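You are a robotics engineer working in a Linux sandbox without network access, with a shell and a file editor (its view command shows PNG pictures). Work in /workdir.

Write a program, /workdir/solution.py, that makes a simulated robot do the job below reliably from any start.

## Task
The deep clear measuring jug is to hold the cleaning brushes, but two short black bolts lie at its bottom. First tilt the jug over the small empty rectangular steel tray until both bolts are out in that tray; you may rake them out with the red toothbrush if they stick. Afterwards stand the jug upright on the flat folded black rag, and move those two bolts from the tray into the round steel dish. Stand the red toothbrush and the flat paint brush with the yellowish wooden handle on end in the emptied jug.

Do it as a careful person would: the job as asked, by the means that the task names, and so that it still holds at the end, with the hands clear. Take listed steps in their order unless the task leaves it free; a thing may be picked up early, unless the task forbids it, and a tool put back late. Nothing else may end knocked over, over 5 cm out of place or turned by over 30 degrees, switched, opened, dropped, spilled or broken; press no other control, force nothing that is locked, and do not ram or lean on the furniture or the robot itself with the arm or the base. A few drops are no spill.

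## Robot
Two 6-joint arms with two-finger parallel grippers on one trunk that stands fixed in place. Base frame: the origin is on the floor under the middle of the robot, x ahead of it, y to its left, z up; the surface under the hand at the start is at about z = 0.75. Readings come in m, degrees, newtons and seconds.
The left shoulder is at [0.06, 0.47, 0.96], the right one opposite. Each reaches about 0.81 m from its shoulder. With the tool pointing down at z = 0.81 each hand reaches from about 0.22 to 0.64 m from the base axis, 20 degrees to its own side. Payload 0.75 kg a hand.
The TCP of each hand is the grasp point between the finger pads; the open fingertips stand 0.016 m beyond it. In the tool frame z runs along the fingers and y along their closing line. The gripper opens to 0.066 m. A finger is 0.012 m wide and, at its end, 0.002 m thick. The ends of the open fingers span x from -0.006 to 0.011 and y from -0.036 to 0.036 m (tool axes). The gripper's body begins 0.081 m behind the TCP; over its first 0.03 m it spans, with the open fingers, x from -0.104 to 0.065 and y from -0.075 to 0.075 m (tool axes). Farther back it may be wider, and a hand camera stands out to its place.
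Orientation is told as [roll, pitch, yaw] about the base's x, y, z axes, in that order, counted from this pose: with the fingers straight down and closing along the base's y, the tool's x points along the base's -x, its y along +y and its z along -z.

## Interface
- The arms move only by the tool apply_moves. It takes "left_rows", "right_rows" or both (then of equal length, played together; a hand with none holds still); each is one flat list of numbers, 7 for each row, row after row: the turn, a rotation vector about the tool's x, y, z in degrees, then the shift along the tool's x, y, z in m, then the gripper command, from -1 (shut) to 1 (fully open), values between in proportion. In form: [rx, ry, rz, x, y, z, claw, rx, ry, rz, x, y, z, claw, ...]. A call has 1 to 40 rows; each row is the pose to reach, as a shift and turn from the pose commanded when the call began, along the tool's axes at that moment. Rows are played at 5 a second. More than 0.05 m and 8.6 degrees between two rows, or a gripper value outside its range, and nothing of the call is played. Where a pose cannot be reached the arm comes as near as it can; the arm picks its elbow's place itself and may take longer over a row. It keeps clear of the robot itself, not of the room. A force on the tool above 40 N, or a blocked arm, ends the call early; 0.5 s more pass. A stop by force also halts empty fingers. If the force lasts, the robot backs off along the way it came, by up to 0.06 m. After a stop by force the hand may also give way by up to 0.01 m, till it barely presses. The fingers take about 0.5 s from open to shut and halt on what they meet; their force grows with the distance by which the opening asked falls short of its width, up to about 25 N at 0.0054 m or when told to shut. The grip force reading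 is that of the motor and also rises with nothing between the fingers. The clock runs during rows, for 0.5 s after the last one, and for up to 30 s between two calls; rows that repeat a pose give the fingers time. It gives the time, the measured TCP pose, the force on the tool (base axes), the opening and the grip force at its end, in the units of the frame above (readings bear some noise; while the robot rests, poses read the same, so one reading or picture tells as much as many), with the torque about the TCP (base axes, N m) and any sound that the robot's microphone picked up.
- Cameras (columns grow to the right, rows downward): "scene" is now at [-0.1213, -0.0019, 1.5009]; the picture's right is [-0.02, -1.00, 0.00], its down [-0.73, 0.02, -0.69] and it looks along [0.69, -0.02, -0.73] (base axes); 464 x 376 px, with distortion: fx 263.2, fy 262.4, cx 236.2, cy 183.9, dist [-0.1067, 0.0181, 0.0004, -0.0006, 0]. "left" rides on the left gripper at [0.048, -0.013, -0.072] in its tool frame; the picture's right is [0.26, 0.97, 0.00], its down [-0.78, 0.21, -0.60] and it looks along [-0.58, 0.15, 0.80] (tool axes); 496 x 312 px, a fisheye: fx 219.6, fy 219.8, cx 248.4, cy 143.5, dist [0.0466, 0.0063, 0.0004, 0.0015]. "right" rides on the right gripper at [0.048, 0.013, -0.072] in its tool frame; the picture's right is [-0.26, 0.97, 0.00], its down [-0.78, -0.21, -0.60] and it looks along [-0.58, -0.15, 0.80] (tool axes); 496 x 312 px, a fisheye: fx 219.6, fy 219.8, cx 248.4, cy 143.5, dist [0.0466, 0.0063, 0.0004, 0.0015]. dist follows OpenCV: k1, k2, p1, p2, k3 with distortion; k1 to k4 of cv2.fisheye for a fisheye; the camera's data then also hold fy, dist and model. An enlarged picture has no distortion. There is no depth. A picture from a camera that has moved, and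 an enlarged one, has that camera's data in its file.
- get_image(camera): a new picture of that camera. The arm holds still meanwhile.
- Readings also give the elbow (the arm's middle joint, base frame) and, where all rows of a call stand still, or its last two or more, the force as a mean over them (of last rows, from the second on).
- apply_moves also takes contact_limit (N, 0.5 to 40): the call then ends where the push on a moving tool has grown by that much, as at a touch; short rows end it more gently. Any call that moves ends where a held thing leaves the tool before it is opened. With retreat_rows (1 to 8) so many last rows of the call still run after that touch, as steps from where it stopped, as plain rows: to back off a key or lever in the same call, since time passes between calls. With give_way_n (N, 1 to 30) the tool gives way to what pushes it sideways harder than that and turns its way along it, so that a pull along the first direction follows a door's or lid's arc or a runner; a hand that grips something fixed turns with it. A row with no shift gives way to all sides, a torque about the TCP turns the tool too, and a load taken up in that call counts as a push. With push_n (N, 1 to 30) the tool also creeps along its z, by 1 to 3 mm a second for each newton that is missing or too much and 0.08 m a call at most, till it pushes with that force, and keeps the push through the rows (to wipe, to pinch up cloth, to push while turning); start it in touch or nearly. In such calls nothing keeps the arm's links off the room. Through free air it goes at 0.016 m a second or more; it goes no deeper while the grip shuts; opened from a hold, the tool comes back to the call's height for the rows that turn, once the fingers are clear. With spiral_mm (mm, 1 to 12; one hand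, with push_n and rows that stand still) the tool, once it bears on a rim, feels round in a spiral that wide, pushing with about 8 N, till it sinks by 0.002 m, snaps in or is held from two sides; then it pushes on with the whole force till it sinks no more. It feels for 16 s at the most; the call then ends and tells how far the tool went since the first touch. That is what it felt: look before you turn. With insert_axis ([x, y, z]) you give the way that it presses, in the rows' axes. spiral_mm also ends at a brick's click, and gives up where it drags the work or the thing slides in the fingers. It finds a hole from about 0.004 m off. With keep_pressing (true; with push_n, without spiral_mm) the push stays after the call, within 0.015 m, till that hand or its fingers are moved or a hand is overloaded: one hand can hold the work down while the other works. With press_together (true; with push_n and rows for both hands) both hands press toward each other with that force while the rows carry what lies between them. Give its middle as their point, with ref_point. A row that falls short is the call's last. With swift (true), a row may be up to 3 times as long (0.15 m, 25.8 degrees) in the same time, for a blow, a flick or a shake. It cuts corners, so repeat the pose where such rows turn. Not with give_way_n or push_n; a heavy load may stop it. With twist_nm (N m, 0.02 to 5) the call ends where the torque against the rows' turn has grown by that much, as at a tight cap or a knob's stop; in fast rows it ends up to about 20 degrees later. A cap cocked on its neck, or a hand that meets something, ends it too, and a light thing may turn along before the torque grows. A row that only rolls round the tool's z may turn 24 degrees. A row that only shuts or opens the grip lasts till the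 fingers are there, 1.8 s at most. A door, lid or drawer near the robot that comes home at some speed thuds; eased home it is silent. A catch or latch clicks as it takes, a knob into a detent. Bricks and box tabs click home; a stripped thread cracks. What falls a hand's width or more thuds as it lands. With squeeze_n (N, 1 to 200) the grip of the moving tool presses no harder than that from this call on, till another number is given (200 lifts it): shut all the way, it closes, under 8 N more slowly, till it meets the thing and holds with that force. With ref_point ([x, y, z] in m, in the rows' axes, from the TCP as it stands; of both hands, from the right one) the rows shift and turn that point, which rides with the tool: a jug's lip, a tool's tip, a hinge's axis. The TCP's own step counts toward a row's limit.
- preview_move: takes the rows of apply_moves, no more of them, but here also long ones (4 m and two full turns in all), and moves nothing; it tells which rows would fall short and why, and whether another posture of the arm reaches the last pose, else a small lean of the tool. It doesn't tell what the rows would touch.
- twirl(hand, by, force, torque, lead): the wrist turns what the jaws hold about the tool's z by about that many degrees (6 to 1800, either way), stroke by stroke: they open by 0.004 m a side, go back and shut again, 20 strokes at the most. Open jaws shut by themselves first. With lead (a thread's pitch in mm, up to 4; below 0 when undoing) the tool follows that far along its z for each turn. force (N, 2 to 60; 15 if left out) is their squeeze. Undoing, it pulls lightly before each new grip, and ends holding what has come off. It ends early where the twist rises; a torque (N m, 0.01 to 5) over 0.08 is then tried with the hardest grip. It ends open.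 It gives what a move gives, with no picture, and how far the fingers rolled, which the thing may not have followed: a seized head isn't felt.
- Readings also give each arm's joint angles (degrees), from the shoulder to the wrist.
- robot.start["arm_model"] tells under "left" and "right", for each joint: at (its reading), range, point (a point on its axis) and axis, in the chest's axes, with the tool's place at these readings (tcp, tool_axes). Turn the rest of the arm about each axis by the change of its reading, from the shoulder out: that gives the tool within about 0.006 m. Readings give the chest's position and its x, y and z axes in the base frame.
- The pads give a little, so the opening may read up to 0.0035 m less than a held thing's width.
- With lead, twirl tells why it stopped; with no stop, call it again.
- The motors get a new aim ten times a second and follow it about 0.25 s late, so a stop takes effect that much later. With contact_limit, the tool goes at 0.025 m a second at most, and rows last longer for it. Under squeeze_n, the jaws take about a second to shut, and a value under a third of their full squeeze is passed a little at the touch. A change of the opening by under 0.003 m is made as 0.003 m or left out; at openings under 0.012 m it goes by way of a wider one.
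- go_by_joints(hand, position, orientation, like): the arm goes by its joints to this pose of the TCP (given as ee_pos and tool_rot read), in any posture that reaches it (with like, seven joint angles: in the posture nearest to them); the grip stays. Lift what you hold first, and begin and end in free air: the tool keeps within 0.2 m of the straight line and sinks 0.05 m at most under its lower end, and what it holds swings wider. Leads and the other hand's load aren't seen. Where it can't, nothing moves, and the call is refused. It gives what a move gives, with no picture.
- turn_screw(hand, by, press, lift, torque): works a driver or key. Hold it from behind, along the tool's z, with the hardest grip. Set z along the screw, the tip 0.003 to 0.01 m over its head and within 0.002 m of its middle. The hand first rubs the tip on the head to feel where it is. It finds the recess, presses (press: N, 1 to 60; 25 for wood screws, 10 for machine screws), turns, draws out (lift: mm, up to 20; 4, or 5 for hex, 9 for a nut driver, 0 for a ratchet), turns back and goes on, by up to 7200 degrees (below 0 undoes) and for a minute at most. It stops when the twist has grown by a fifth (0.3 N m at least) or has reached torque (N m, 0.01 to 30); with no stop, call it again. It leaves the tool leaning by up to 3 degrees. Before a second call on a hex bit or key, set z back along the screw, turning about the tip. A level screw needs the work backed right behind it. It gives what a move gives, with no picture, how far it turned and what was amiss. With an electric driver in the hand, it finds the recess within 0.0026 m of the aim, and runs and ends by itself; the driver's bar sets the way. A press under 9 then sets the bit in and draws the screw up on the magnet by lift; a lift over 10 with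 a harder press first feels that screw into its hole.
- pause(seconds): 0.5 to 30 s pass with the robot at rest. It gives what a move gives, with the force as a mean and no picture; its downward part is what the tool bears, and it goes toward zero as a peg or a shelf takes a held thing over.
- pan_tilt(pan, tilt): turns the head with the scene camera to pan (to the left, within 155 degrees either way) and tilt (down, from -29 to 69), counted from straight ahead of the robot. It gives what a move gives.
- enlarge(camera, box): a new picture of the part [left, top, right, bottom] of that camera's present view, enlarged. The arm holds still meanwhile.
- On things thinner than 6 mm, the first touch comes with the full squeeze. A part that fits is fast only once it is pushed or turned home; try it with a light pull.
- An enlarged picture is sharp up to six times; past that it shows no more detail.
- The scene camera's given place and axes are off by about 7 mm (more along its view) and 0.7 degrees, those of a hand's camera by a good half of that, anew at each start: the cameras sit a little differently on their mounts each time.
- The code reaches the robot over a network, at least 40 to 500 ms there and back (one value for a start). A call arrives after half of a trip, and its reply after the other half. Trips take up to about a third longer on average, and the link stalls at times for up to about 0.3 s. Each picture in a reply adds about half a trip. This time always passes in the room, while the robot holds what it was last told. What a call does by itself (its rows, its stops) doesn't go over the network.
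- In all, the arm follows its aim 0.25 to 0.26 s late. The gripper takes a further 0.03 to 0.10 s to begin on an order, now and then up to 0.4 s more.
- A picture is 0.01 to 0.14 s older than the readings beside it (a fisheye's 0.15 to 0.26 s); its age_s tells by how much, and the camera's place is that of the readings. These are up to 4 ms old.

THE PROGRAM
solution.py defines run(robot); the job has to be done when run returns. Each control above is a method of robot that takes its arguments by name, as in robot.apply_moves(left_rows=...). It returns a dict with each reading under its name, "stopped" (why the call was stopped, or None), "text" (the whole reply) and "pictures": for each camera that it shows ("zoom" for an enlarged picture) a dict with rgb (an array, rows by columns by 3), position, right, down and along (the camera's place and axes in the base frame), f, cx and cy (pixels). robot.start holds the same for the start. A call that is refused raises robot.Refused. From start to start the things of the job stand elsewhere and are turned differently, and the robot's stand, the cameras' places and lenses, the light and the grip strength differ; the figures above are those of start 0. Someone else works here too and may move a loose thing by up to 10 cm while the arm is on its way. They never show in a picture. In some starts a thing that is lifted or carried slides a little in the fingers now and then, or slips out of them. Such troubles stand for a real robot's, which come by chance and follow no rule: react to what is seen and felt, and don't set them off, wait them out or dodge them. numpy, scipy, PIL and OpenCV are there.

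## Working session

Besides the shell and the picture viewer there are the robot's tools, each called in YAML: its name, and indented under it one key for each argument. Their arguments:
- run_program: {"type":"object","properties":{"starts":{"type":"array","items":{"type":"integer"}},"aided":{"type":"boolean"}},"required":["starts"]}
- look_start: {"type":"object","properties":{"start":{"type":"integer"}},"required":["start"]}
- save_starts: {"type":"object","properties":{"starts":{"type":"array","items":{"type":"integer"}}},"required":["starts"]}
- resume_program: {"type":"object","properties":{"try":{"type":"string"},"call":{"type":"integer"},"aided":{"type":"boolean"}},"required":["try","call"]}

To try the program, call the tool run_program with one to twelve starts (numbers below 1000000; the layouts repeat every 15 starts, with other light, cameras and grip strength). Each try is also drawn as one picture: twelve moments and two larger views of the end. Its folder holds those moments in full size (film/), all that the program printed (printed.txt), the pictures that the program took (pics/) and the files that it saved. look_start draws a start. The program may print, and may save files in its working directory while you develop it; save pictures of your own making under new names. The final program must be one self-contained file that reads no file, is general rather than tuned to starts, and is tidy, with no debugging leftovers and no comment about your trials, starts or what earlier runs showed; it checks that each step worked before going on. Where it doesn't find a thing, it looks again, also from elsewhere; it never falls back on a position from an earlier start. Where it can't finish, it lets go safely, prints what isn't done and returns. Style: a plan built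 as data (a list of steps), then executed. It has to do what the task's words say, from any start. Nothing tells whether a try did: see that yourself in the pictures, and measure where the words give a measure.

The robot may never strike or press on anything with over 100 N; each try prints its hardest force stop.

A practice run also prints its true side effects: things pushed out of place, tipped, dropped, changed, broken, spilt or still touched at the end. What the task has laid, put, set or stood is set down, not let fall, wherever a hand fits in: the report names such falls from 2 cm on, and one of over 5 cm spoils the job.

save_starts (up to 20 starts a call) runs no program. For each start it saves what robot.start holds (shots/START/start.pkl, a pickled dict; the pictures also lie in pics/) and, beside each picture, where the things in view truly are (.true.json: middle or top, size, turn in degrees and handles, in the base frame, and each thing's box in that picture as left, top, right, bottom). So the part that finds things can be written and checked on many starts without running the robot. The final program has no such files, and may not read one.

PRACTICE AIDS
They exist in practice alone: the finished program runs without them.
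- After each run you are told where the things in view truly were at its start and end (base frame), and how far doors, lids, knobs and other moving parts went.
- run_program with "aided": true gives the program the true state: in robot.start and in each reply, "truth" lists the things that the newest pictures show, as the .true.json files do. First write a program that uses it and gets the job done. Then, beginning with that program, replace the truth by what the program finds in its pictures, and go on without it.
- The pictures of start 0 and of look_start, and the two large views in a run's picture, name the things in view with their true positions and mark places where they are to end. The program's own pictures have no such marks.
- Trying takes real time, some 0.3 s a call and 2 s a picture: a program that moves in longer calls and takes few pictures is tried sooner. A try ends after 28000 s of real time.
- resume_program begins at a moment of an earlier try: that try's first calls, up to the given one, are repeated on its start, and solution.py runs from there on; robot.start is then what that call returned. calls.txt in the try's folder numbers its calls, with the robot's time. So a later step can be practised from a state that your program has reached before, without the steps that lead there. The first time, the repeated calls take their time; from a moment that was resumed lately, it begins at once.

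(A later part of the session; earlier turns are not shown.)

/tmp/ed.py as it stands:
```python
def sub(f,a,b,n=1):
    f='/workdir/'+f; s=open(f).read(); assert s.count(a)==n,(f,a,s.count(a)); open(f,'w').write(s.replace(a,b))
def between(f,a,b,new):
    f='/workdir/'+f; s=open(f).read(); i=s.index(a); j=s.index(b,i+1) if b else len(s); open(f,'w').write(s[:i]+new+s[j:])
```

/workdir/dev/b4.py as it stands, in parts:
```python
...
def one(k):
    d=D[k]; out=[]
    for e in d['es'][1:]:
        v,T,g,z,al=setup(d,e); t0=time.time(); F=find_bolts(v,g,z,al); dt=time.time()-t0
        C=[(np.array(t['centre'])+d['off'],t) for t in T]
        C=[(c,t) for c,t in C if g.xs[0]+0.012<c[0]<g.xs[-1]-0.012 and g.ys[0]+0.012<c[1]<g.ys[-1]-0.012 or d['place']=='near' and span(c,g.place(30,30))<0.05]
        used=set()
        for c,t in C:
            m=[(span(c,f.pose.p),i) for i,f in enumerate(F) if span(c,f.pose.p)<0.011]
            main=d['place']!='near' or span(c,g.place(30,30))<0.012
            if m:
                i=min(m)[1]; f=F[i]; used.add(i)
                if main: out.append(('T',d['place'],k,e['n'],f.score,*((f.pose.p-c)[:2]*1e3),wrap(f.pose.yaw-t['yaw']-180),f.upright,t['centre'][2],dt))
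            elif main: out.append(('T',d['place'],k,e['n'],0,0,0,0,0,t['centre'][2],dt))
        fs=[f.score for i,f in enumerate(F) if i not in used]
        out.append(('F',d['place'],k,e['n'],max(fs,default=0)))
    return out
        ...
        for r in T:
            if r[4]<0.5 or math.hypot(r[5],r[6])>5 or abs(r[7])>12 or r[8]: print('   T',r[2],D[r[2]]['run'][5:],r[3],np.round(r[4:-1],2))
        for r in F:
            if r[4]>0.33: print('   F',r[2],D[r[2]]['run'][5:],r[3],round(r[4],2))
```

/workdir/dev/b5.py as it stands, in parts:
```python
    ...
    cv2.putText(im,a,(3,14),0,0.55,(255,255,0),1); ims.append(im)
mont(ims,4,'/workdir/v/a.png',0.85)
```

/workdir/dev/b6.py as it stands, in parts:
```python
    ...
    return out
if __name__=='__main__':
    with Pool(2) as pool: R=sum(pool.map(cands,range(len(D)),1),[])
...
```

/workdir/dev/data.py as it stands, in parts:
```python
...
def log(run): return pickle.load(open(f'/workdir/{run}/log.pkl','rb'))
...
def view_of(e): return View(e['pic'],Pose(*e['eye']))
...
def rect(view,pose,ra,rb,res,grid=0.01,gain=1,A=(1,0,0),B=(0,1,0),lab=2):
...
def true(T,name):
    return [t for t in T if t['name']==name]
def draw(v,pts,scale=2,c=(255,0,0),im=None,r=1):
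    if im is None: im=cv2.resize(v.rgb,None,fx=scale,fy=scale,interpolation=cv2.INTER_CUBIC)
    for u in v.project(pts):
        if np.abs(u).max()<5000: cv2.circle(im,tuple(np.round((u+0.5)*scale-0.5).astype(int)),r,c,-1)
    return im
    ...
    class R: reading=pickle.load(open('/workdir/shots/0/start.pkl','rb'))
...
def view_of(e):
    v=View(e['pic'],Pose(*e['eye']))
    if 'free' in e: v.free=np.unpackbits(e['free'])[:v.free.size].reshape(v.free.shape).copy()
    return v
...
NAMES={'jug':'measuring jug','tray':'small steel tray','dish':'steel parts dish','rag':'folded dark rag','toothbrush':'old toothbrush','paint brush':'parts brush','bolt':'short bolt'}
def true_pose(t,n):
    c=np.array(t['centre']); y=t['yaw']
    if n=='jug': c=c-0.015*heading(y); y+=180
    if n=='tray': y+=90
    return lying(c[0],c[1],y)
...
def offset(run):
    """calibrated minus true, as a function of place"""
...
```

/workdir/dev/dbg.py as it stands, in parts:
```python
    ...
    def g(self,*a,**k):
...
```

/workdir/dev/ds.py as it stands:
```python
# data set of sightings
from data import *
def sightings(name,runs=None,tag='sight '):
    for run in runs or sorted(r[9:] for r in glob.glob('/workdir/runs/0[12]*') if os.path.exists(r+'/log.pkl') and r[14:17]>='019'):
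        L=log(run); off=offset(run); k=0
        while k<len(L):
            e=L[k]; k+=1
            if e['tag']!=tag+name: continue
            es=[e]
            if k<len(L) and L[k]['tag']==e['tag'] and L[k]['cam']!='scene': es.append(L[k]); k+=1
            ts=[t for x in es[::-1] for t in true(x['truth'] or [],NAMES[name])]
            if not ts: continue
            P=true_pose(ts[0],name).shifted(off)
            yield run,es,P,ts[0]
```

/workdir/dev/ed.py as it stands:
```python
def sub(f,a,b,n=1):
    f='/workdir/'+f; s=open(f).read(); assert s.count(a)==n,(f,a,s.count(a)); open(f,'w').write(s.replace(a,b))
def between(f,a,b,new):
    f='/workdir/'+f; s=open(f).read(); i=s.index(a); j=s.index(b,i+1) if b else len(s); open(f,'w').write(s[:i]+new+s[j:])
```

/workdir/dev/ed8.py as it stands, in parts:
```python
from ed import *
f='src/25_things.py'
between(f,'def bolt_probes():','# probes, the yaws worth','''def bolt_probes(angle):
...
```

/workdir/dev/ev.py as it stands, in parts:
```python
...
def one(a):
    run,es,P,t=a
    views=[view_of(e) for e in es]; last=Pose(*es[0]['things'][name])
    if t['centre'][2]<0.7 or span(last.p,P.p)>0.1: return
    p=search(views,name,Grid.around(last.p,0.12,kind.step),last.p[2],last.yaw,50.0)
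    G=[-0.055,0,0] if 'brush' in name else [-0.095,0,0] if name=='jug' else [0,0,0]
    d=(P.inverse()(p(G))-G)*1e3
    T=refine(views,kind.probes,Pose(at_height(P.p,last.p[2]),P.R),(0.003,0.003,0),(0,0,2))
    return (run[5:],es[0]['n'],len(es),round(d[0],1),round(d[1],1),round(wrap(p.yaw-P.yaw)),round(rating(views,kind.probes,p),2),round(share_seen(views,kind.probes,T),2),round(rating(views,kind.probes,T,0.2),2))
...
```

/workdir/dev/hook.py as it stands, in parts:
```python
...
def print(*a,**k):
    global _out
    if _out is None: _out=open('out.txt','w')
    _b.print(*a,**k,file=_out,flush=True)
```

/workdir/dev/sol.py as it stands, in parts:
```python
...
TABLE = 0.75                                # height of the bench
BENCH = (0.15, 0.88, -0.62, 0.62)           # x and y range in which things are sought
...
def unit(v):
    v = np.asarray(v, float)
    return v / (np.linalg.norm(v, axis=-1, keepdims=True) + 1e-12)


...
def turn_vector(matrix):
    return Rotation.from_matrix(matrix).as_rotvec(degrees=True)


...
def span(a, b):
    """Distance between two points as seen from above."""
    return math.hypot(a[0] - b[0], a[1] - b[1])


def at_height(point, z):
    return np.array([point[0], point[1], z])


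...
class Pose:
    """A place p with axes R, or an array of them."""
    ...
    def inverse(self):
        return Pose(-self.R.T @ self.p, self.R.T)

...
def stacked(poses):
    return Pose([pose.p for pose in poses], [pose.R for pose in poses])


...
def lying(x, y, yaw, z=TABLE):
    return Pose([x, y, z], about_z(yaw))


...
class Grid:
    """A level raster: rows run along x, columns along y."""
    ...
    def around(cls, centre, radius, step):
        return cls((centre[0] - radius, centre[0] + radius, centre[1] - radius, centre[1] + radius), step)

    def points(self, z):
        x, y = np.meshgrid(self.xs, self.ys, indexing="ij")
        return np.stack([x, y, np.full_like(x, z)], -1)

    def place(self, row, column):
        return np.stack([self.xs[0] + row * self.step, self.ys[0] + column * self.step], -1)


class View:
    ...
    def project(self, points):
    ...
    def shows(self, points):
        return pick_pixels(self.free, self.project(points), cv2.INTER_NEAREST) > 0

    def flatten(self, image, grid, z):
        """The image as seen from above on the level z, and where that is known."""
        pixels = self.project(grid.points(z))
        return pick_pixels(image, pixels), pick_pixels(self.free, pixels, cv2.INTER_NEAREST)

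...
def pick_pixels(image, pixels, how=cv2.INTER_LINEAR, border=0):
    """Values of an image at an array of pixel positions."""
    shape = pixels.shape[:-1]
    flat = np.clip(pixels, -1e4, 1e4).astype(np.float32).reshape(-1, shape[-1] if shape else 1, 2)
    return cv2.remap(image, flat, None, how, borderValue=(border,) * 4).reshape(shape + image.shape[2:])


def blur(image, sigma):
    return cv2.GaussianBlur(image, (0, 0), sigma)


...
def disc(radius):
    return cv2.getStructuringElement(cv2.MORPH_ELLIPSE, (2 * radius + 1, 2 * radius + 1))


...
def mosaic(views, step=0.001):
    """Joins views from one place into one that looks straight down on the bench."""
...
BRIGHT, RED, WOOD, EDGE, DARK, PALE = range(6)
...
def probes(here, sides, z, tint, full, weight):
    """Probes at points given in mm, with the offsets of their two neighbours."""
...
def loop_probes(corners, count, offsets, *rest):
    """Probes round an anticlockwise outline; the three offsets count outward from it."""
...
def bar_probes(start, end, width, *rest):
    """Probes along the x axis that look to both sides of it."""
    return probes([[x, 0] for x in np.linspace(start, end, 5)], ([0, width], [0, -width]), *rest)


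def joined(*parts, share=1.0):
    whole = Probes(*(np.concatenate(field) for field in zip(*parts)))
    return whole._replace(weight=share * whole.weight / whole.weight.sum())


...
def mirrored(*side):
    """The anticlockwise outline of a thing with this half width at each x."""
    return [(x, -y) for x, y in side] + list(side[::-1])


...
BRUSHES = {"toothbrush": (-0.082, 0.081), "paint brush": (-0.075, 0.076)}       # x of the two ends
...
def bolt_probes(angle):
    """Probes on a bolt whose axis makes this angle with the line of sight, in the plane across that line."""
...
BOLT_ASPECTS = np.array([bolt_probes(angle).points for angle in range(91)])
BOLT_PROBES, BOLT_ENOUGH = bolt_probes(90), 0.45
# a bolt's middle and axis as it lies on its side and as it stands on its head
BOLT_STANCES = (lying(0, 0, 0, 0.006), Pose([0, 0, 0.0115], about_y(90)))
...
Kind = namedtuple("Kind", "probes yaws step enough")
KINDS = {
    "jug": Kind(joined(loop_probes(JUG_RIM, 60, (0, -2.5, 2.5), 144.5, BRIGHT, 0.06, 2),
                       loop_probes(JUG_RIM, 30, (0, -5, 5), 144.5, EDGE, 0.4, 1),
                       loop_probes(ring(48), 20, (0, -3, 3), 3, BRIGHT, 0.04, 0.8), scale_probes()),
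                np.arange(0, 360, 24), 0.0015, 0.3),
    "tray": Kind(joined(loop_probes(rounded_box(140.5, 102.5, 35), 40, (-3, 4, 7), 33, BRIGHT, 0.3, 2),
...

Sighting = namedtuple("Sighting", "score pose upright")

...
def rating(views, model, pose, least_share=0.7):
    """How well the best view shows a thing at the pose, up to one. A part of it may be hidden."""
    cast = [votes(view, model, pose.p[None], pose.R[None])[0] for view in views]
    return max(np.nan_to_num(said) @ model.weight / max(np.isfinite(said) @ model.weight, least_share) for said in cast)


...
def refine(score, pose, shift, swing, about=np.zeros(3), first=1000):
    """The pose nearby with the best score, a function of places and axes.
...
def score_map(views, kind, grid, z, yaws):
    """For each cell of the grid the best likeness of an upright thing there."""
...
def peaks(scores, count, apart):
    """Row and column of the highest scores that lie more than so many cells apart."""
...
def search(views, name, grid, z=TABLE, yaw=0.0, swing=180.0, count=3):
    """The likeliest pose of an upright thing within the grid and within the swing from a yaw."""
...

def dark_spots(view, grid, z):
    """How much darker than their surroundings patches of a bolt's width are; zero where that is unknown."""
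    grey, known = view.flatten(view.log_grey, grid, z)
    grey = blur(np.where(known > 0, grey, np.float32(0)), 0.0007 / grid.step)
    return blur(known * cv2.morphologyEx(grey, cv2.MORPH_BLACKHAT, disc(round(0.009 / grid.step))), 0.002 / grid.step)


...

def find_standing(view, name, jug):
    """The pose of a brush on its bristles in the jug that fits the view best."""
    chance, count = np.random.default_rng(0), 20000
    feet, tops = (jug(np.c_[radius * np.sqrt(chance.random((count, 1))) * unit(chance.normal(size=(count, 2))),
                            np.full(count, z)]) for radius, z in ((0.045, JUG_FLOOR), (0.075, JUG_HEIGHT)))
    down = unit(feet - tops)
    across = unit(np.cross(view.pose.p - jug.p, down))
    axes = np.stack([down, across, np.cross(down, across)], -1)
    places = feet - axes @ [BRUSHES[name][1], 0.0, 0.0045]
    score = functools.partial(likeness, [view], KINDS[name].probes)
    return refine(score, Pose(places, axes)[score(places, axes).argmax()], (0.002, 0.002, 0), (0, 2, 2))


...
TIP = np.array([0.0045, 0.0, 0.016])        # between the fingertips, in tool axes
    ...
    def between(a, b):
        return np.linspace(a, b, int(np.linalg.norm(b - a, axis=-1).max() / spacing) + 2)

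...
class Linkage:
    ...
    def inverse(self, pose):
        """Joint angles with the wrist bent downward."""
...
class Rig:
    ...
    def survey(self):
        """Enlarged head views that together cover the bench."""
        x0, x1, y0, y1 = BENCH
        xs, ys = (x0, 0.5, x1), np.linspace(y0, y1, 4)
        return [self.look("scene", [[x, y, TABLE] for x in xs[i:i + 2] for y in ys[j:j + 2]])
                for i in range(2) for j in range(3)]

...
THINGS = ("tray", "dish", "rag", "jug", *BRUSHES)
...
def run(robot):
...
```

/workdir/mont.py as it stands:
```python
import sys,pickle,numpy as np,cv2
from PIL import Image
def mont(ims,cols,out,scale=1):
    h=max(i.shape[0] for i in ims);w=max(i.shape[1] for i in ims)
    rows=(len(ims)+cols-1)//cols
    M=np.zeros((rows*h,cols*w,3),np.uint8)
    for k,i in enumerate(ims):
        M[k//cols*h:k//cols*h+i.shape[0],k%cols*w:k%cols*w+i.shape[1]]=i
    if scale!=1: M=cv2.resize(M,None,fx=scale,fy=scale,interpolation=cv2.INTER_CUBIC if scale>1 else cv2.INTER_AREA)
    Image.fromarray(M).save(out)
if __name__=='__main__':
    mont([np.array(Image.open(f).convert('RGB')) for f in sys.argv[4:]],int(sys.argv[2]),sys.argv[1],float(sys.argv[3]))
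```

```bash
cd /workdir/dev && export OMP_NUM_THREADS=1 OPENBLAS_NUM_THREADS=1 && cat > ed9.py <<'E'
from ed import *
f='src/25_things.py'
sub(f,'''BOLT_PROBES, BOLT_ENOUGH = bolt_probes(90), 0.45
''','''BOLT_PROBES, BOLT_PITCH, BOLT_ENOUGH = bolt_probes(90), 0.0015, 0.7
''')
sub(f,'''Sighting = namedtuple("Sighting", "score pose upright")''','''Bolt = namedtuple("Bolt", "score pose stance")''')
between(f,'def dark_spots','def find_standing','''def thread_seen(view, bolt):
    """Up to one if the shank shows the stripes of a thread, which a shadow or a stain lacks."""
    along = np.arange(-0.0105, 0.0045, 0.00025)
    lines = np.linspace(-0.002, 0.002, 5)[:, None, None] * unit(np.cross(bolt.p - view.pose.p, bolt.R[:, 0]))
    grey = pick_pixels(view.log_grey, view.project(bolt.p + along[:, None] * bolt.R[:, 0] + lines))
    stripes = (grey - cv2.blur(grey, (9, 1))) * np.hanning(len(along))
    waves = np.exp(2j * np.pi * along[:, None] / (BOLT_PITCH * np.array([1.0, 0.8, 1.3])))
    strength = 4 * np.abs(stripes @ waves).mean(0) / len(along)
    return math.tanh(max(0.0, strength[0] - strength[1:].mean()) / 0.012)


def dark_spots(view, grid, z):
    """How much darker than their surroundings patches of a bolt's width are; zero where that is unknown."""
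    grey, known = view.flatten(view.log_grey, grid, z + 0.006)
    grey = blur(np.where(known > 0, grey, np.float32(0)), 0.0007 / grid.step)
    return blur(known * cv2.morphologyEx(grey, cv2.MORPH_BLACKHAT, disc(round(0.009 / grid.step))), 0.002 / grid.step)


def fit_bolt(view, place, stance):
    """The bolt in this stance that fits the view best near the place."""
    score = functools.partial(bolt_likeness, view, stance)
    shifts, yaws = np.arange(-0.009, 0.01, 0.002), range(0, 360, 15) if stance.tilt < 1 else [0]
    tries = stacked([lying(place[0] + dx, place[1] + dy, yaw, place[2]) for dx in shifts for dy in shifts for yaw in yaws])
    pose = refine(score, tries[score(tries.p, tries.R).argmax()], (0.001, 0.001, 0), (0, 0, 8), first=200)
    return Bolt(score(pose.p[None], pose.R[None])[0] + 0.35 * thread_seen(view, pose @ stance), pose, stance)


def bolts_apart(*pair):
    one, other = ((bolt.pose @ bolt.stance)(np.linspace([-0.008, 0, 0], [0.009, 0, 0], 9)) for bolt in pair)
    return np.linalg.norm(one[:, None] - other, axis=-1).min() > 0.0055


def find_bolts(view, grid, z, allowed=True):
    """What may be bolts on the level z."""
    spots = dark_spots(view, grid, z) * allowed
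    return [fit_bolt(view, at_height(grid.place(*cell), z), stance) for cell in peaks(spots, 6, round(0.009 / grid.step))
            if spots[cell] > 0.12 for stance in BOLT_STANCES]


def sure_bolts(candidates):
    """The clear and distinct ones among the candidates, the clearest first."""
    bolts = []
    for bolt in sorted(candidates, key=lambda bolt: -bolt.score):
        if bolt.score >= BOLT_ENOUGH and all(bolts_apart(bolt, other) for other in bolts):
            bolts.append(bolt)
    return bolts


''')
E
python3 ed9.py && cat ../src/*.py > sol.py && sed -i 's/F=find_bolts(v,g,z,al)/F=sure_bolts(find_bolts(v,g,z,al))/; s/f\.upright/f.stance.tilt>1/' b4.py && python3 - <<'E'
s=open('b4.py').read()
s=s.replace("if r[4]<0.5 or math.hypot(r[5],r[6])>5 or abs(r[7])>12 or r[8]","if r[4]<0.8 or math.hypot(r[5],r[6])>8 or r[8]").replace("if r[4]>0.33","if r[4]>0.62")
open('b4.py','w').write(s)
E
python3 b4.py; python3 - <<'E'
from data import *
v,T=survey('runs/020_start0'); print([t['name'] for t in T])
E
```

```text
tray 90 true pct 0,5,25,50 [0.783 0.86  1.107 1.168] false pct 50,90,100 [0.469 0.629 0.71 ] time 0.65
   err 5,50,95 [[-0.8, 1.4, 3.6], [-2.9, -0.3, 2.7], [-4.8, -0.3, 3.2]]
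   T 10 019_start1 118 [ 0.78  2.39  0.11 -4.11  0.    0.76]
   T 171 020_start9 80 [  0.85   0.49  -0.8  -59.46   1.     0.76]
   T 173 020_start9 123 [  0.85   1.1    0.09 -62.72   1.     0.76]
   T 178 020_start9 165 [  0.85   0.9    0.15 -59.29   1.     0.76]
   F 0 019_start0 77 0.68
   F 1 019_start0 111 0.71
   F 9 019_start1 82 0.65
   F 14 019_start1 154 0.64
   F 16 019_start1 183 0.63
   F 32 019_start2 118 0.66
   F 60 019_start7 242 0.63
   F 64 020_start0 128 0.62
   F 74 020_start1 82 0.7
dish 88 true pct 0,5,25,50 [0.    0.779 0.99  1.058] false pct 50,90,100 [0.544 0.61  0.674] time 0.64
   err 5,50,95 [[-0.8, 2.3, 5.7], [-2.8, -0.2, 2.9], [-173.0, -1.7, 168.0]]
   T 17 019_start1 188 [  0.36  -1.4   -2.8  155.93   1.     0.77]
   T 97 020_start12 195 [0.   0.   0.   0.   0.   0.77]
   T 98 020_start12 307 [0.   0.   0.   0.   0.   0.77]
   T 129 020_start2 154 [  0.73  -0.88  -1.05 175.56   0.     0.77]
   T 158 020_start5 194 [ 0.76  2.06  1.83 -0.19  0.    0.77]
   F 88 020_start12 123 0.67
   F 112 020_start14 123 0.63
   F 129 020_start2 156 0.65
   F 153 020_start5 153 0.64
   F 166 020_start8 164 0.64
near 56 true pct 0,5,25,50 [0.876 1.12  1.215 1.25 ] false pct 50,90,100 [0.356 0.545 0.689] time 0.63
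   err 5,50,95 [[-1.1, 1.3, 3.3], [-3.1, -0.7, 1.9], [-5.2, -0.8, 4.2]]
   T 179 020_start9 169 [  0.88   2.43  -0.15 -50.43   1.     0.76]
   T 180 020_start9 172 [  0.89   2.65  -0.1  -45.02   1.     0.76]
   F 20 019_start11 118 0.69
['measuring jug', 'small steel tray', 'folded dark rag', 'short bolt', 'steel parts dish', 'short bolt', 'old toothbrush', 'parts brush', 'green cloth', 'red screwdriver', 'unwashed fork leg', 'ratchet handle', 'club hammer']
```

```bash
cd /workdir/dev && export OMP_NUM_THREADS=1 OPENBLAS_NUM_THREADS=1 && cat > g1.py <<'E'
# true and false ratings in the overview
from data import *
from multiprocessing import Pool
def one(run):
    v,T=survey(run); m=mosaic(v); out={}
    for n in THINGS:
        k=KINDS[n]; g=Grid(BENCH,k.step); t=true_pose(true(T,NAMES[n])[0],n); sc=score_map([m],k,g,TABLE,k.yaws)
        res=[]
        for r,c in peaks(sc,8,int(0.02/k.step)):
            p=search([m],n,Grid.around(g.place(r,c),0.005,k.step),count=1); res.append((span(p.p,t.p)<0.05,rating([m],k.probes,p),span(p.p,t.p)))
        out[n]=(max([r for ok,r,d in res if d<0.02],default=0),max([r for ok,r,d in res if not ok],default=0))
    return out
if __name__=='__main__':
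    runs=sorted(r[9:] for r in glob.glob('/workdir/runs/020*'))+['runs/019_start11','runs/019_start6','runs/019_start7']
    with Pool(2) as pool: R=pool.map(one,runs,1)
    for n in THINGS: print(n,'true',np.sort([r[n][0] for r in R]).round(2),'\n    false',np.sort([r[n][1] for r in R]).round(2))
E
time python3 g1.py
```

```text
tray true [0.92 0.92 0.93 0.94 0.94 0.95 0.95 0.95 0.96 0.96 0.96 0.97 0.97 0.98 0.98] 
    false [0.43 0.45 0.53 0.53 0.54 0.54 0.54 0.54 0.54 0.54 0.54 0.54 0.55 0.55 0.58]
dish true [0.76 0.86 0.87 0.88 0.88 0.88 0.89 0.89 0.89 0.91 0.91 0.92 0.92 0.93 0.93] 
    false [0.33 0.34 0.34 0.36 0.36 0.37 0.37 0.38 0.38 0.39 0.4  0.4  0.4  0.42 0.46]
rag true [0.83 0.9  0.91 0.91 0.92 0.92 0.93 0.93 0.93 0.94 0.94 0.95 0.95 0.95 0.95] 
    false [0.45 0.46 0.46 0.47 0.48 0.48 0.49 0.49 0.5  0.53 0.53 0.54 0.54 0.54 0.54]
jug true [0.42 0.45 0.47 0.53 0.55 0.57 0.57 0.58 0.58 0.59 0.6  0.61 0.64 0.66 0.72] 
    false [0.1  0.11 0.11 0.12 0.12 0.13 0.13 0.14 0.14 0.14 0.15 0.15 0.15 0.16 0.2 ]
toothbrush true [0.68 0.69 0.7  0.71 0.71 0.72 0.73 0.73 0.74 0.74 0.76 0.77 0.78 0.78 0.78] 
    false [0.46 0.47 0.47 0.47 0.48 0.48 0.48 0.49 0.5  0.5  0.51 0.51 0.52 0.53 0.55]
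paint brush true [0.49 0.65 0.74 0.75 0.78 0.78 0.78 0.79 0.81 0.81 0.82 0.82 0.84 0.84 0.89] 
    false [0.47 0.48 0.48 0.48 0.49 0.49 0.49 0.5  0.51 0.51 0.51 0.55 0.55 0.56 0.59]
real	2m36.085s
user	4m39.976s
sys	0m11.023s
```

```bash
cd /workdir/dev && export OMP_NUM_THREADS=1 OPENBLAS_NUM_THREADS=1 && cat > g2.py <<'E'
from data import *
from multiprocessing import Pool
n=sys.argv[1]
def one(run):
    v,T=survey(run); m=mosaic(v); k=KINDS[n]; g=Grid(BENCH,k.step); t=true_pose(true(T,NAMES[n])[0],n); sc=score_map([m],k,g,TABLE,k.yaws)
    res=[]
    for r,c in peaks(sc,6,int(0.02/k.step)):
        p=search([m],n,Grid.around(g.place(r,c),0.005,k.step),count=1); res.append((rating([m],k.probes,p),span(p.p,t.p),p))
    p=search([m],n,Grid.around(t.p,0.015,k.step),count=2); best=(rating([m],k.probes,p),p)
    fl=max([(r,p) for r,d,p in res if d>0.05],key=lambda x:x[0],default=(0,p)); ims=[]
    for r,p in(best,fl):
        im=rect(m,p,(-0.09,0.09),(-0.03,0.03),0.0005,0); cv2.putText(im,f'{run[5:]} {r:.2f}',(3,14),0,0.5,(255,255,0),1); ims.append(im)
    return ims
if __name__=='__main__':
    runs=sorted(r[9:] for r in glob.glob('/workdir/runs/020*'))+['runs/019_start11','runs/019_start6','runs/019_start7']
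    with Pool(2) as pool: R=pool.map(one,runs,1)
    mont(sum(R,[]),4,'/workdir/v/a.png',1.0)
E
python3 g2.py "paint brush"
```

```text
(no output)
```

View /workdir/v/a.png

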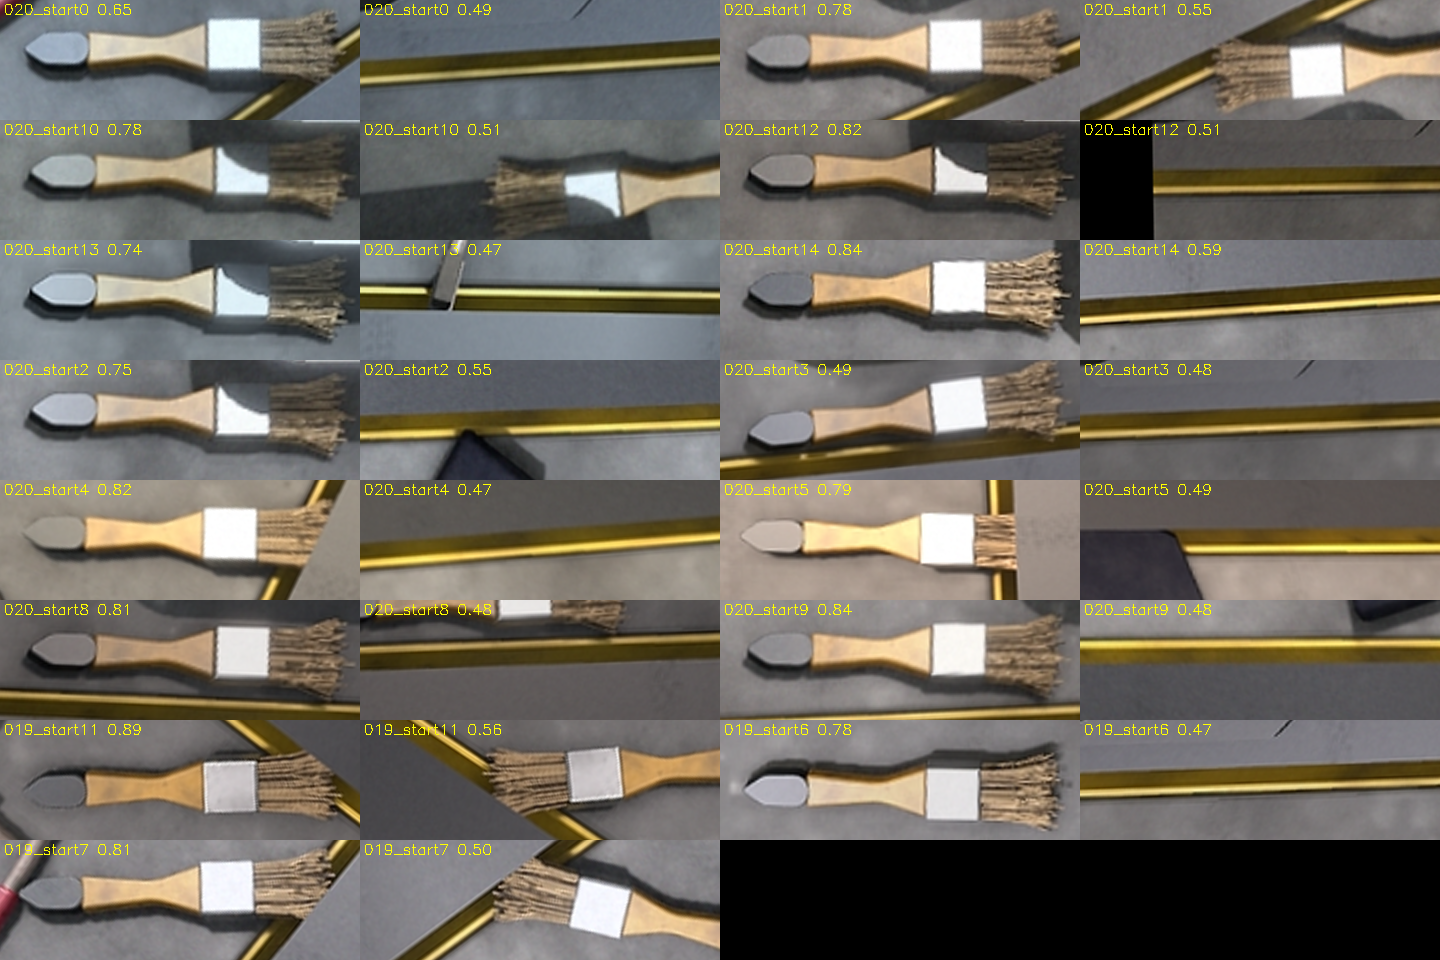

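```bash
cd /workdir/dev && export OMP_NUM_THREADS=1 OPENBLAS_NUM_THREADS=1 && cat > g3.py <<'E'
from ds import *
def ry(v):
    r,g,b=np.moveaxis(np.log(v.rgb.astype(np.float32)+12),-1,0); f=v.free>0
    return np.dstack([blur(r-g-np.median((r-g)[f]),0.8),blur(g-b-np.median((g-b)[f]),0.8),(r+g+b)/3])
W={'scene':[],'hand':[]};S={'scene':[],'hand':[]}
for run,es,P,t in sightings('paint brush'):
    if t['centre'][2]<0.7: continue
    views=[view_of(e) for e in es]; last=Pose(*es[0]['things']['paint brush'])
    if span(last.p,P.p)>0.01: continue
    for v,e in zip(views,es):
        c=ry(v); key='scene' if e['cam']=='scene' else 'hand'
        pts=last([[x,0,0.007] for x in np.linspace(-0.035,0.008,12)]); ok=v.shows(pts)
        if ok.sum()>5: W[key].append(np.median(pick_pixels(c,v.project(pts))[ok],0))
        g=Grid((0.19,0.25,last.p[1]-0.12,last.p[1]+0.12),0.001); fl,k=v.flatten(c,g,TABLE); k=k>0
        k&=np.linalg.norm(last.inverse()(g.points(TABLE))[...,:2]/[0.1,0.03],axis=-1)>1
        m=k&(fl[...,1]>0.35)&(fl[...,0]<0.6)
        if m.sum()>100:
            br=fl[m][:,2]>np.percentile(fl[m][:,2],70); S[key].append(np.r_[np.median(fl[m][br],0),np.median(g.points(0)[m][:,0])])
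for k in W:
    w,s=np.array(W[k]),np.array(S[k]); print(k,len(w),len(s))
    print(' wood  red,yellow,ratio',np.percentile(np.c_[w[:,:2],w[:,1]/w[:,0]],(0,5,50,95,100),0).T)
    print(' stripe red,yellow,ratio,x',np.percentile(np.c_[s[:,:2],s[:,1]/s[:,0],s[:,3]],(0,5,50,95,100),0).T)
E
python3 g3.py
```

```text
scene 65 56
 wood  red,yellow,ratio [[0.032 0.059 0.129 0.208 0.266]
 [0.092 0.163 0.22  0.458 0.716]
 [1.336 1.366 1.833 4.273 8.049]]
 stripe red,yellow,ratio,x [[0.073 0.113 0.145 0.157 0.161]
 [0.506 0.54  0.623 0.755 0.803]
 [3.557 3.624 4.338 5.906 6.957]
 [0.215 0.215 0.221 0.231 0.232]]
hand 49 30
 wood  red,yellow,ratio [[ -0.011   0.075   0.189   0.234   0.253]
 [  0.171   0.332   0.475   0.606   0.652]
 [-14.903   2.058   2.612   4.415   5.933]]
 stripe red,yellow,ratio,x [[ -0.007   0.027   0.072   0.131   0.147]
 [  0.366   0.377   0.493   0.612   0.656]
 [-84.953   4.117   5.43   12.982  30.082]
 [  0.223   0.223   0.23    0.239   0.242]]
```

```bash
cd /workdir/dev && export OMP_NUM_THREADS=1 OPENBLAS_NUM_THREADS=1 && cat > ed10.py <<'E'
from ed import *
f='src/25_things.py'
between(f,'    "paint brush": Kind(','\n\n\n# ---','''    "paint brush": Kind(joined(bar_probes(-36, -4, 10.5, 7, WOOD, 0.12, 0.7), bar_probes(46, 66, 22, 7, WOOD, 0.12, 0.7),
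                               loop_probes(mirrored((-45, 8), (-8, 5.5), (13, 12.5)), 28, (-1.5, 2, 2), 7, WOOD, 0.2, 4),
                               loop_probes(mirrored((-45, 8), (-8, 5.5), (13, 12.5), (39, 13)), 20, (-1.5, 2, 2), 7, BRIGHT, 0.3, 1.5),
                               bar_probes(19, 36, 17, 8, BRIGHT, 0.3, 1),
                               probes([[18, 5], [18, -5], [34, 6], [34, -6]], ([-24, 0], [28, 0]), 9, PALE, 0.1, 2),
                               probes([[-51, 0], [-58, 0], [-65, 0]], ([25, 0], [25, 0]), 8, PALE, 0.12, 1),
                               probes([[-41, 3], [-41, -3], [9, 6], [9, -6]], [[[-8, 0]] * 2 + [[8, 0]] * 2] * 2, 9, WOOD, 0.12, 2)),
                        np.arange(0, 360, 5), 0.002, 0.45)}''')
E
python3 ed10.py && cat ../src/*.py > sol.py && sed -i 's/refine(views,kind.probes,/refine(functools.partial(likeness,views,kind.probes),/' ev.py && python3 g2.py "paint brush" && python3 ev.py "paint brush"
```

```text
1 views 28 median [3.1   0.2   0.    0.875 1.    0.875] 
   5% [ 0.235 -2.065 -1.     0.718  1.     0.718] 95% [4.2   1.    1.    0.946 1.    0.946]
2 views 57 median [2.2 0.5 0.  0.8 1.  0.8] 
   5% [-0.92  -1.86  -2.2    0.688  0.812  0.688] 95% [5.44  2.66  1.    0.89  1.    0.912]
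019_start0 236 2 10.5 0.8 -2 0.69 0.66 0.77
```

View /workdir/v/a.png

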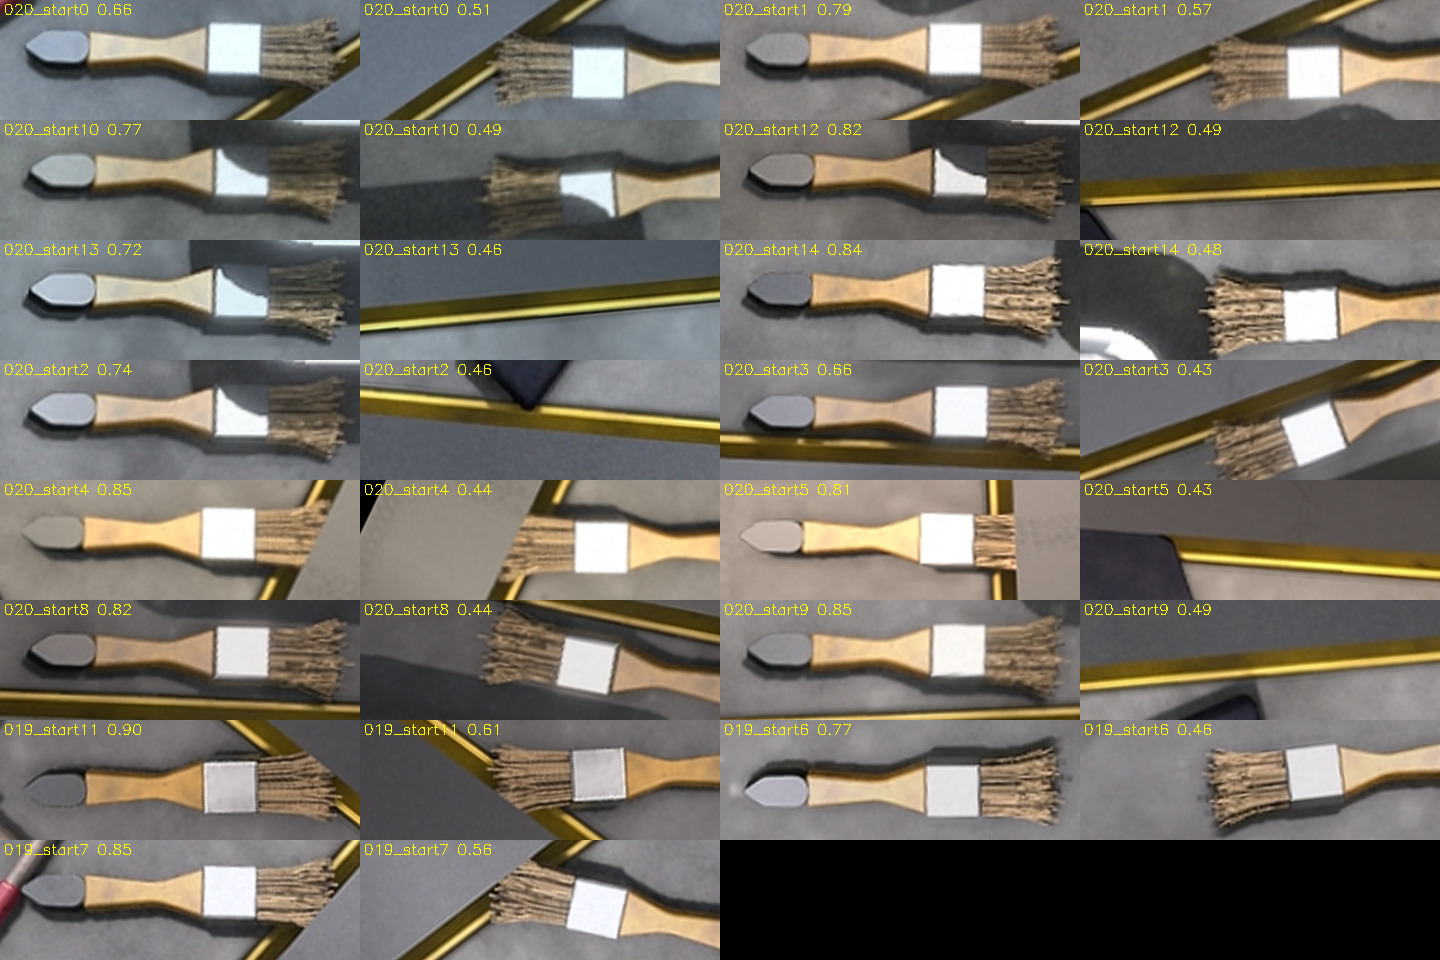

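```bash
cd /workdir/dev && export OMP_NUM_THREADS=1 OPENBLAS_NUM_THREADS=1 && cat > h1.py <<'E'
from ds import *
from multiprocessing import Pool
def one(run):
    L=log(run); off=offset(run); out=[]; first={}
    for k,e in enumerate(L):
        if e['tag']!='check_hold' or e['cam']!='scene' or not e.get('hold'): continue
        h=e['hold']; name=h[1]; es=L[k:k+2]; views=[view_of(x) for x in es]; kind=KINDS[name]
        grasp,tool=Pose(*h[2:4]),Pose(*h[4:6]); inv=grasp.inverse()
        ts=[t for x in es for t in true(x['truth'] or [],NAMES[name])]
        if not ts: continue
        model=kind.probes._replace(points=inv(kind.probes.points)); score=functools.partial(likeness,views,model)
        seat=refine(score,tool,(0.005,0.001,0.005),(1.5,8,1.5),TIP,4000)
        c=np.array(ts[0]['centre'])+off
        mid={'jug':[-0.015,0,0.072],'toothbrush':[0,0,0.007],'paint brush':[-0.002,0,0.005]}[name]
        d=tool.inverse()@seat
        out.append((name,run[5:],e['n'],*[np.linalg.norm((P@inv)(mid)-c)*1e3 for P in(tool,seat)],rating(views,model,tool),rating(views,model,seat),rating(views[1:],model,seat),turn_vector(d.R)[1],np.linalg.norm(d(TIP)-TIP)*1e3))
    return out
if __name__=='__main__':
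    runs=sorted(r[9:] for r in glob.glob('/workdir/runs/020*'))+sorted(r[9:] for r in glob.glob('/workdir/runs/019*'))
    with Pool(2) as pool: R=sum(pool.map(one,runs,1),[])
    for n in('jug',*BRUSHES):
        A=np.array([r[3:] for r in R if r[0]==n]); print(n,len(A),'err_before err_after rate_before rate_after hand turn slide'); print(np.percentile(A,(5,50,95),0).round(2))
        for r in R:
            if r[0]==n and (r[4]>9 or r[6]<KINDS[n].enough*1.1): print('  ',*r[1:3],np.round(r[3:],2))
E
python3 h1.py
```

```text
jug 148 err_before err_after rate_before rate_after hand turn slide
[[ 1.6   0.8  -0.03  0.2  -0.   -4.31  1.09]
 [ 4.01  2.61  0.    0.44  0.05  0.04  3.34]
 [11.72  9.98  0.35  0.69  0.17  4.22 11.59]]
   020_start0 57 [ 3.1   1.95  0.04  0.25  0.13 -0.52  3.36]
   020_start1 69 [ 6.14  1.94 -0.07  0.24  0.12 -0.82  3.99]
   020_start1 103 [ 2.66  5.19  0.14  0.22  0.01 -0.42  7.  ]
   020_start1 107 [3.21 9.06 0.11 0.24 0.01 0.82 4.22]
   020_start1 142 [ 2.73 23.39  0.1   0.21  0.   -0.67 28.32]
   020_start1 146 [ 3.65  8.74  0.08  0.21  0.    0.27 11.13]
   020_start10 65 [ 2.9   3.38 -0.03  0.26  0.17  0.16  3.45]
   020_start12 72 [ 3.32  2.32  0.06  0.32  0.11 -0.24  4.51]
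   020_start13 65 [ 7.47  2.6  -0.01  0.24  0.04  0.07  5.04]
   020_start2 66 [5.65 2.68 0.03 0.32 0.1  0.77 7.05]
   020_start3 104 [ 3.15  2.3   0.19  0.22  0.02 -0.89  1.4 ]
   020_start3 108 [4.13 2.74 0.09 0.2  0.02 4.3  4.11]
   020_start3 142 [ 4.62  2.    0.    0.24  0.03 -0.28  6.96]
   020_start3 146 [ 4.94  2.74 -0.01  0.23  0.04 -1.01  5.59]
   020_start3 180 [2.36 3.57 0.2  0.23 0.03 0.95 6.27]
   020_start3 184 [ 3.4   4.11  0.15  0.25  0.03 -0.69  5.32]
   020_start3 217 [2.84 6.54 0.2  0.23 0.03 0.42 4.43]
   020_start3 221 [3.73 6.14 0.2  0.23 0.03 0.55 5.72]
   020_start3 255 [ 3.9  11.8   0.09  0.21  0.02 -2.32  8.53]
   020_start3 259 [5.24 9.93 0.04 0.2  0.02 0.3  7.79]
   020_start4 101 [ 4.98 11.09  0.    0.03  0.01  7.27  8.33]
   020_start4 105 [ 5.97 11.74 -0.    0.03  0.01 -9.06  7.07]
   020_start4 137 [ 3.1   5.58 -0.01  0.32  0.    0.56  6.82]
   020_start4 140 [  7.27  23.     0.01   0.05   0.05 -35.79  16.83]
   020_start5 100 [ 7.75 17.91  0.12  0.22 -0.   -2.25 13.71]
   019_start0 55 [ 4.4   4.27 -0.01  0.25  0.11  0.49  3.43]
   019_start0 62 [ 7.29  2.23 -0.03  0.31  0.14 -3.4   6.95]
   019_start1 101 [ 4.61  5.37  0.09  0.16  0.01 -0.38 11.85]
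   019_start11 100 [ 3.39 17.52  0.01  0.05  0.01 -7.21 16.5 ]
   019_start2 67 [ 4.31  2.54  0.02  0.29  0.13 -0.26  2.61]
   019_start6 97 [ 3.15  4.38  0.15  0.29  0.01 -0.07  4.83]
   019_start6 101 [ 3.47  5.05  0.1   0.28  0.01 -0.09  5.31]
   019_start6 129 [ 4.29  3.21 -0.01  0.31 -0.   -0.04  3.13]
   019_start6 132 [ 5.39  2.82 -0.    0.22  0.01 -2.6   2.86]
   019_start6 136 [ 6.35  1.72 -0.    0.23  0.   -1.57  4.7 ]
   019_start6 139 [ 8.84  1.06 -0.    0.32 -0.   -6.81  9.78]
   019_start6 164 [12.03  4.05 -0.01  0.29  0.    1.65  7.8 ]
   019_start6 167 [13.15 10.01  0.    0.22  0.    2.56 18.12]
   019_start6 171 [14.34  2.99  0.    0.23  0.    2.56 11.82]
   019_start6 174 [12.13  2.44 -0.01  0.31 -0.01  1.62  5.95]
   019_start6 200 [14.01  2.63 -0.01  0.28  0.01 -0.19  6.67]
   019_start6 203 [15.36  6.55 -0.01  0.19  0.    0.41 14.77]
toothbrush 38 err_before err_after rate_before rate_after hand turn slide
[[  1.76   2.98   0.     0.14   0.04 -17.96   2.22]
 [  4.88   8.74   0.24   0.5    0.14   1.1    7.42]
 [  9.98  32.99   0.74   0.87   0.4   11.93  31.3 ]]
   020_start0 216 [ 4.13 16.04  0.51  0.58  0.29  7.43  7.6 ]
   020_start0 219 [ 7.57 11.4   0.2   0.49  0.03  7.72 16.25]
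   020_start10 212 [  3.13  24.67   0.4    0.55   0.55 -22.9   12.18]
   020_start10 244 [2.05 2.59 0.09 0.13 0.13 7.71 9.95]
   020_start10 247 [ 1.65  6.27  0.12  0.42  0.08 -1.1   5.85]
   020_start12 210 [ 4.19 13.55  0.74  0.88  0.08  0.73  9.95]
   020_start12 213 [ 7.41 12.    0.08  0.23  0.23  1.92 10.51]
   020_start12 217 [ 6.98 14.16  0.08  0.23  0.23  2.51 12.41]
   020_start12 246 [ 2.9   9.53  0.4   0.76  0.05 -8.05  3.55]
   020_start13 215 [ 4.91 11.09  0.1   0.12  0.12 -1.07 10.22]
   020_start14 219 [4.11 5.78 0.11 0.21 0.21 1.41 2.96]
   020_start2 213 [ 8.94 32.71  0.    0.16  0.11 14.67 30.79]
   020_start4 268 [ 3.48 12.71  0.77  0.82  0.01 -9.87  4.77]
   020_start4 271 [ 8.66  3.99 -0.    0.29  0.06  5.71  6.52]
   020_start5 244 [  2.58  30.14   0.33   0.5    0.5  -24.27  14.51]
   020_start5 247 [15.47 19.12  0.24  0.38  0.38  3.82  6.23]
   020_start5 268 [ 1.29 34.55  0.08  0.24  0.24  0.24 34.16]
   020_start5 271 [ 1.78 10.64  0.41  0.69  0.07  1.79 10.99]
   020_start8 217 [  4.91  19.3    0.68   0.88   0.06 -17.08   2.92]
   020_start8 220 [ 7.18 13.87  0.    0.14  0.14 -3.77 18.29]
   020_start9 214 [ 9.23 22.98  0.02  0.16  0.13  9.05 15.64]
   019_start0 220 [ 6.5  36.17  0.04  0.36  0.21 15.13 34.68]
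   019_start1 248 [11.6   4.38  0.01  0.14  0.14 11.45  9.41]
   019_start11 241 [9.69 7.94 0.23 0.41 0.14 8.17 7.25]
   019_start6 312 [ 4.12 20.22  0.08  0.26  0.17  0.21 22.  ]
   019_start7 196 [3.91 6.14 0.09 0.22 0.18 2.83 7.95]
paint brush 34 err_before err_after rate_before rate_after hand turn slide
[[ 2.03  2.05  0.06  0.59  0.27 -9.69  1.83]
 [ 5.74  5.74  0.34  0.73  0.66 -1.48  5.79]
 [12.68 18.57  0.82  0.89  0.79  7.06 19.62]]
   020_start10 277 [ 14.2   14.29   0.16   0.71   0.71 -12.61   9.29]
   020_start13 249 [ 9.77  5.77  0.12  0.31  0.17 -8.97  5.5 ]
   020_start4 304 [ 2.07 18.05  0.19  0.59  0.59 -3.82 16.7 ]
   020_start5 304 [  6.6   21.03   0.21   0.76   0.76 -11.01  26.84]
   020_start5 360 [ 3.39 12.34  0.51  0.69  0.69 -1.18 15.66]
   019_start11 308 [ 6.78 13.97  0.26  0.84  0.84 -4.34 15.08]
   019_start11 343 [ 3.29 16.61  0.73  0.79  0.79 -3.61 19.46]
   019_start6 346 [ 6.53 19.54  0.17  0.78  0.78 -3.16 19.92]
   019_start6 371 [ 3.58 10.31  0.23  0.64  0.64 -0.98  7.34]
```

```bash
cd /workdir/dev && export OMP_NUM_THREADS=1 OPENBLAS_NUM_THREADS=1 && cat > h2.py <<'E'
from ds import *
ims=[]
runs=sorted(r[9:] for r in glob.glob('/workdir/runs/020*'))+sorted(r[9:] for r in glob.glob('/workdir/runs/019*'))
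for run in runs:
    L=log(run); off=offset(run); es=[(k,e) for k,e in enumerate(L) if k>16 and e['tag'] in('','brush_stands toothbrush','brush_stands paint brush') and e['cam']=='scene' and L[k-1]['tag']=='sight jug' and e['pic']['f']>1100 and 'things' in e]
    for k,e in es[:2]:
        v=view_of(e); jug=Pose(*e['things']['jug']); im=v.rgb.copy(); txt=''
        for n,c in zip(BRUSHES,((255,255,0),(0,255,255))):
            p=find_standing(v,n,jug); t=true(e['truth'],NAMES[n]); r=rating([v],KINDS[n].probes,p)
            inj=bool(t) and span(t[0]['centre'],jug.p)<0.06; err=np.linalg.norm(p([0,0,0.005])-t[0]['centre']-off)*1e3 if inj else -1
            draw(v,p([[x,0,0.007] for x in np.linspace(*BRUSHES[n],15)]),1,c,im,2); txt+=f' {r:.2f}/{err:.0f}'
        cv2.putText(im,run[5:]+txt,(3,16),0,0.65,(255,255,0),2); ims.append(im); print(run,txt)
mont(ims[:20],5,'/workdir/v/a.png',0.7)
E
python3 h2.py
```

```text
runs/020_start0  0.74/8 0.24/-1
runs/020_start0  0.74/6 0.42/1
runs/020_start10  0.73/9 0.37/-1
runs/020_start10  0.72/36 0.51/12
runs/020_start12  0.84/4 0.30/-1
runs/020_start12  0.84/4 0.66/1
runs/020_start13  0.57/37 0.23/-1
runs/020_start13  0.56/40 0.38/5
runs/020_start14  0.77/8 0.31/-1
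runs/020_start14  0.76/8 0.46/4
runs/020_start2  0.80/11 0.36/-1
runs/020_start4  0.51/35 0.21/-1
runs/020_start5  0.54/7 0.31/-1
runs/020_start5  0.51/16 0.66/4
runs/020_start8  0.51/27 0.22/-1
runs/020_start9  0.80/12 0.33/-1
runs/020_start9  0.80/9 0.59/4
runs/019_start0  0.48/15 0.26/-1
runs/019_start11  0.74/7 0.25/-1
runs/019_start11  0.74/7 0.58/3
runs/019_start6  0.79/11 0.30/-1
runs/019_start6  0.79/4 0.55/2
runs/019_start7  0.74/11 0.34/-1
runs/019_start7  0.76/12 0.45/9
```

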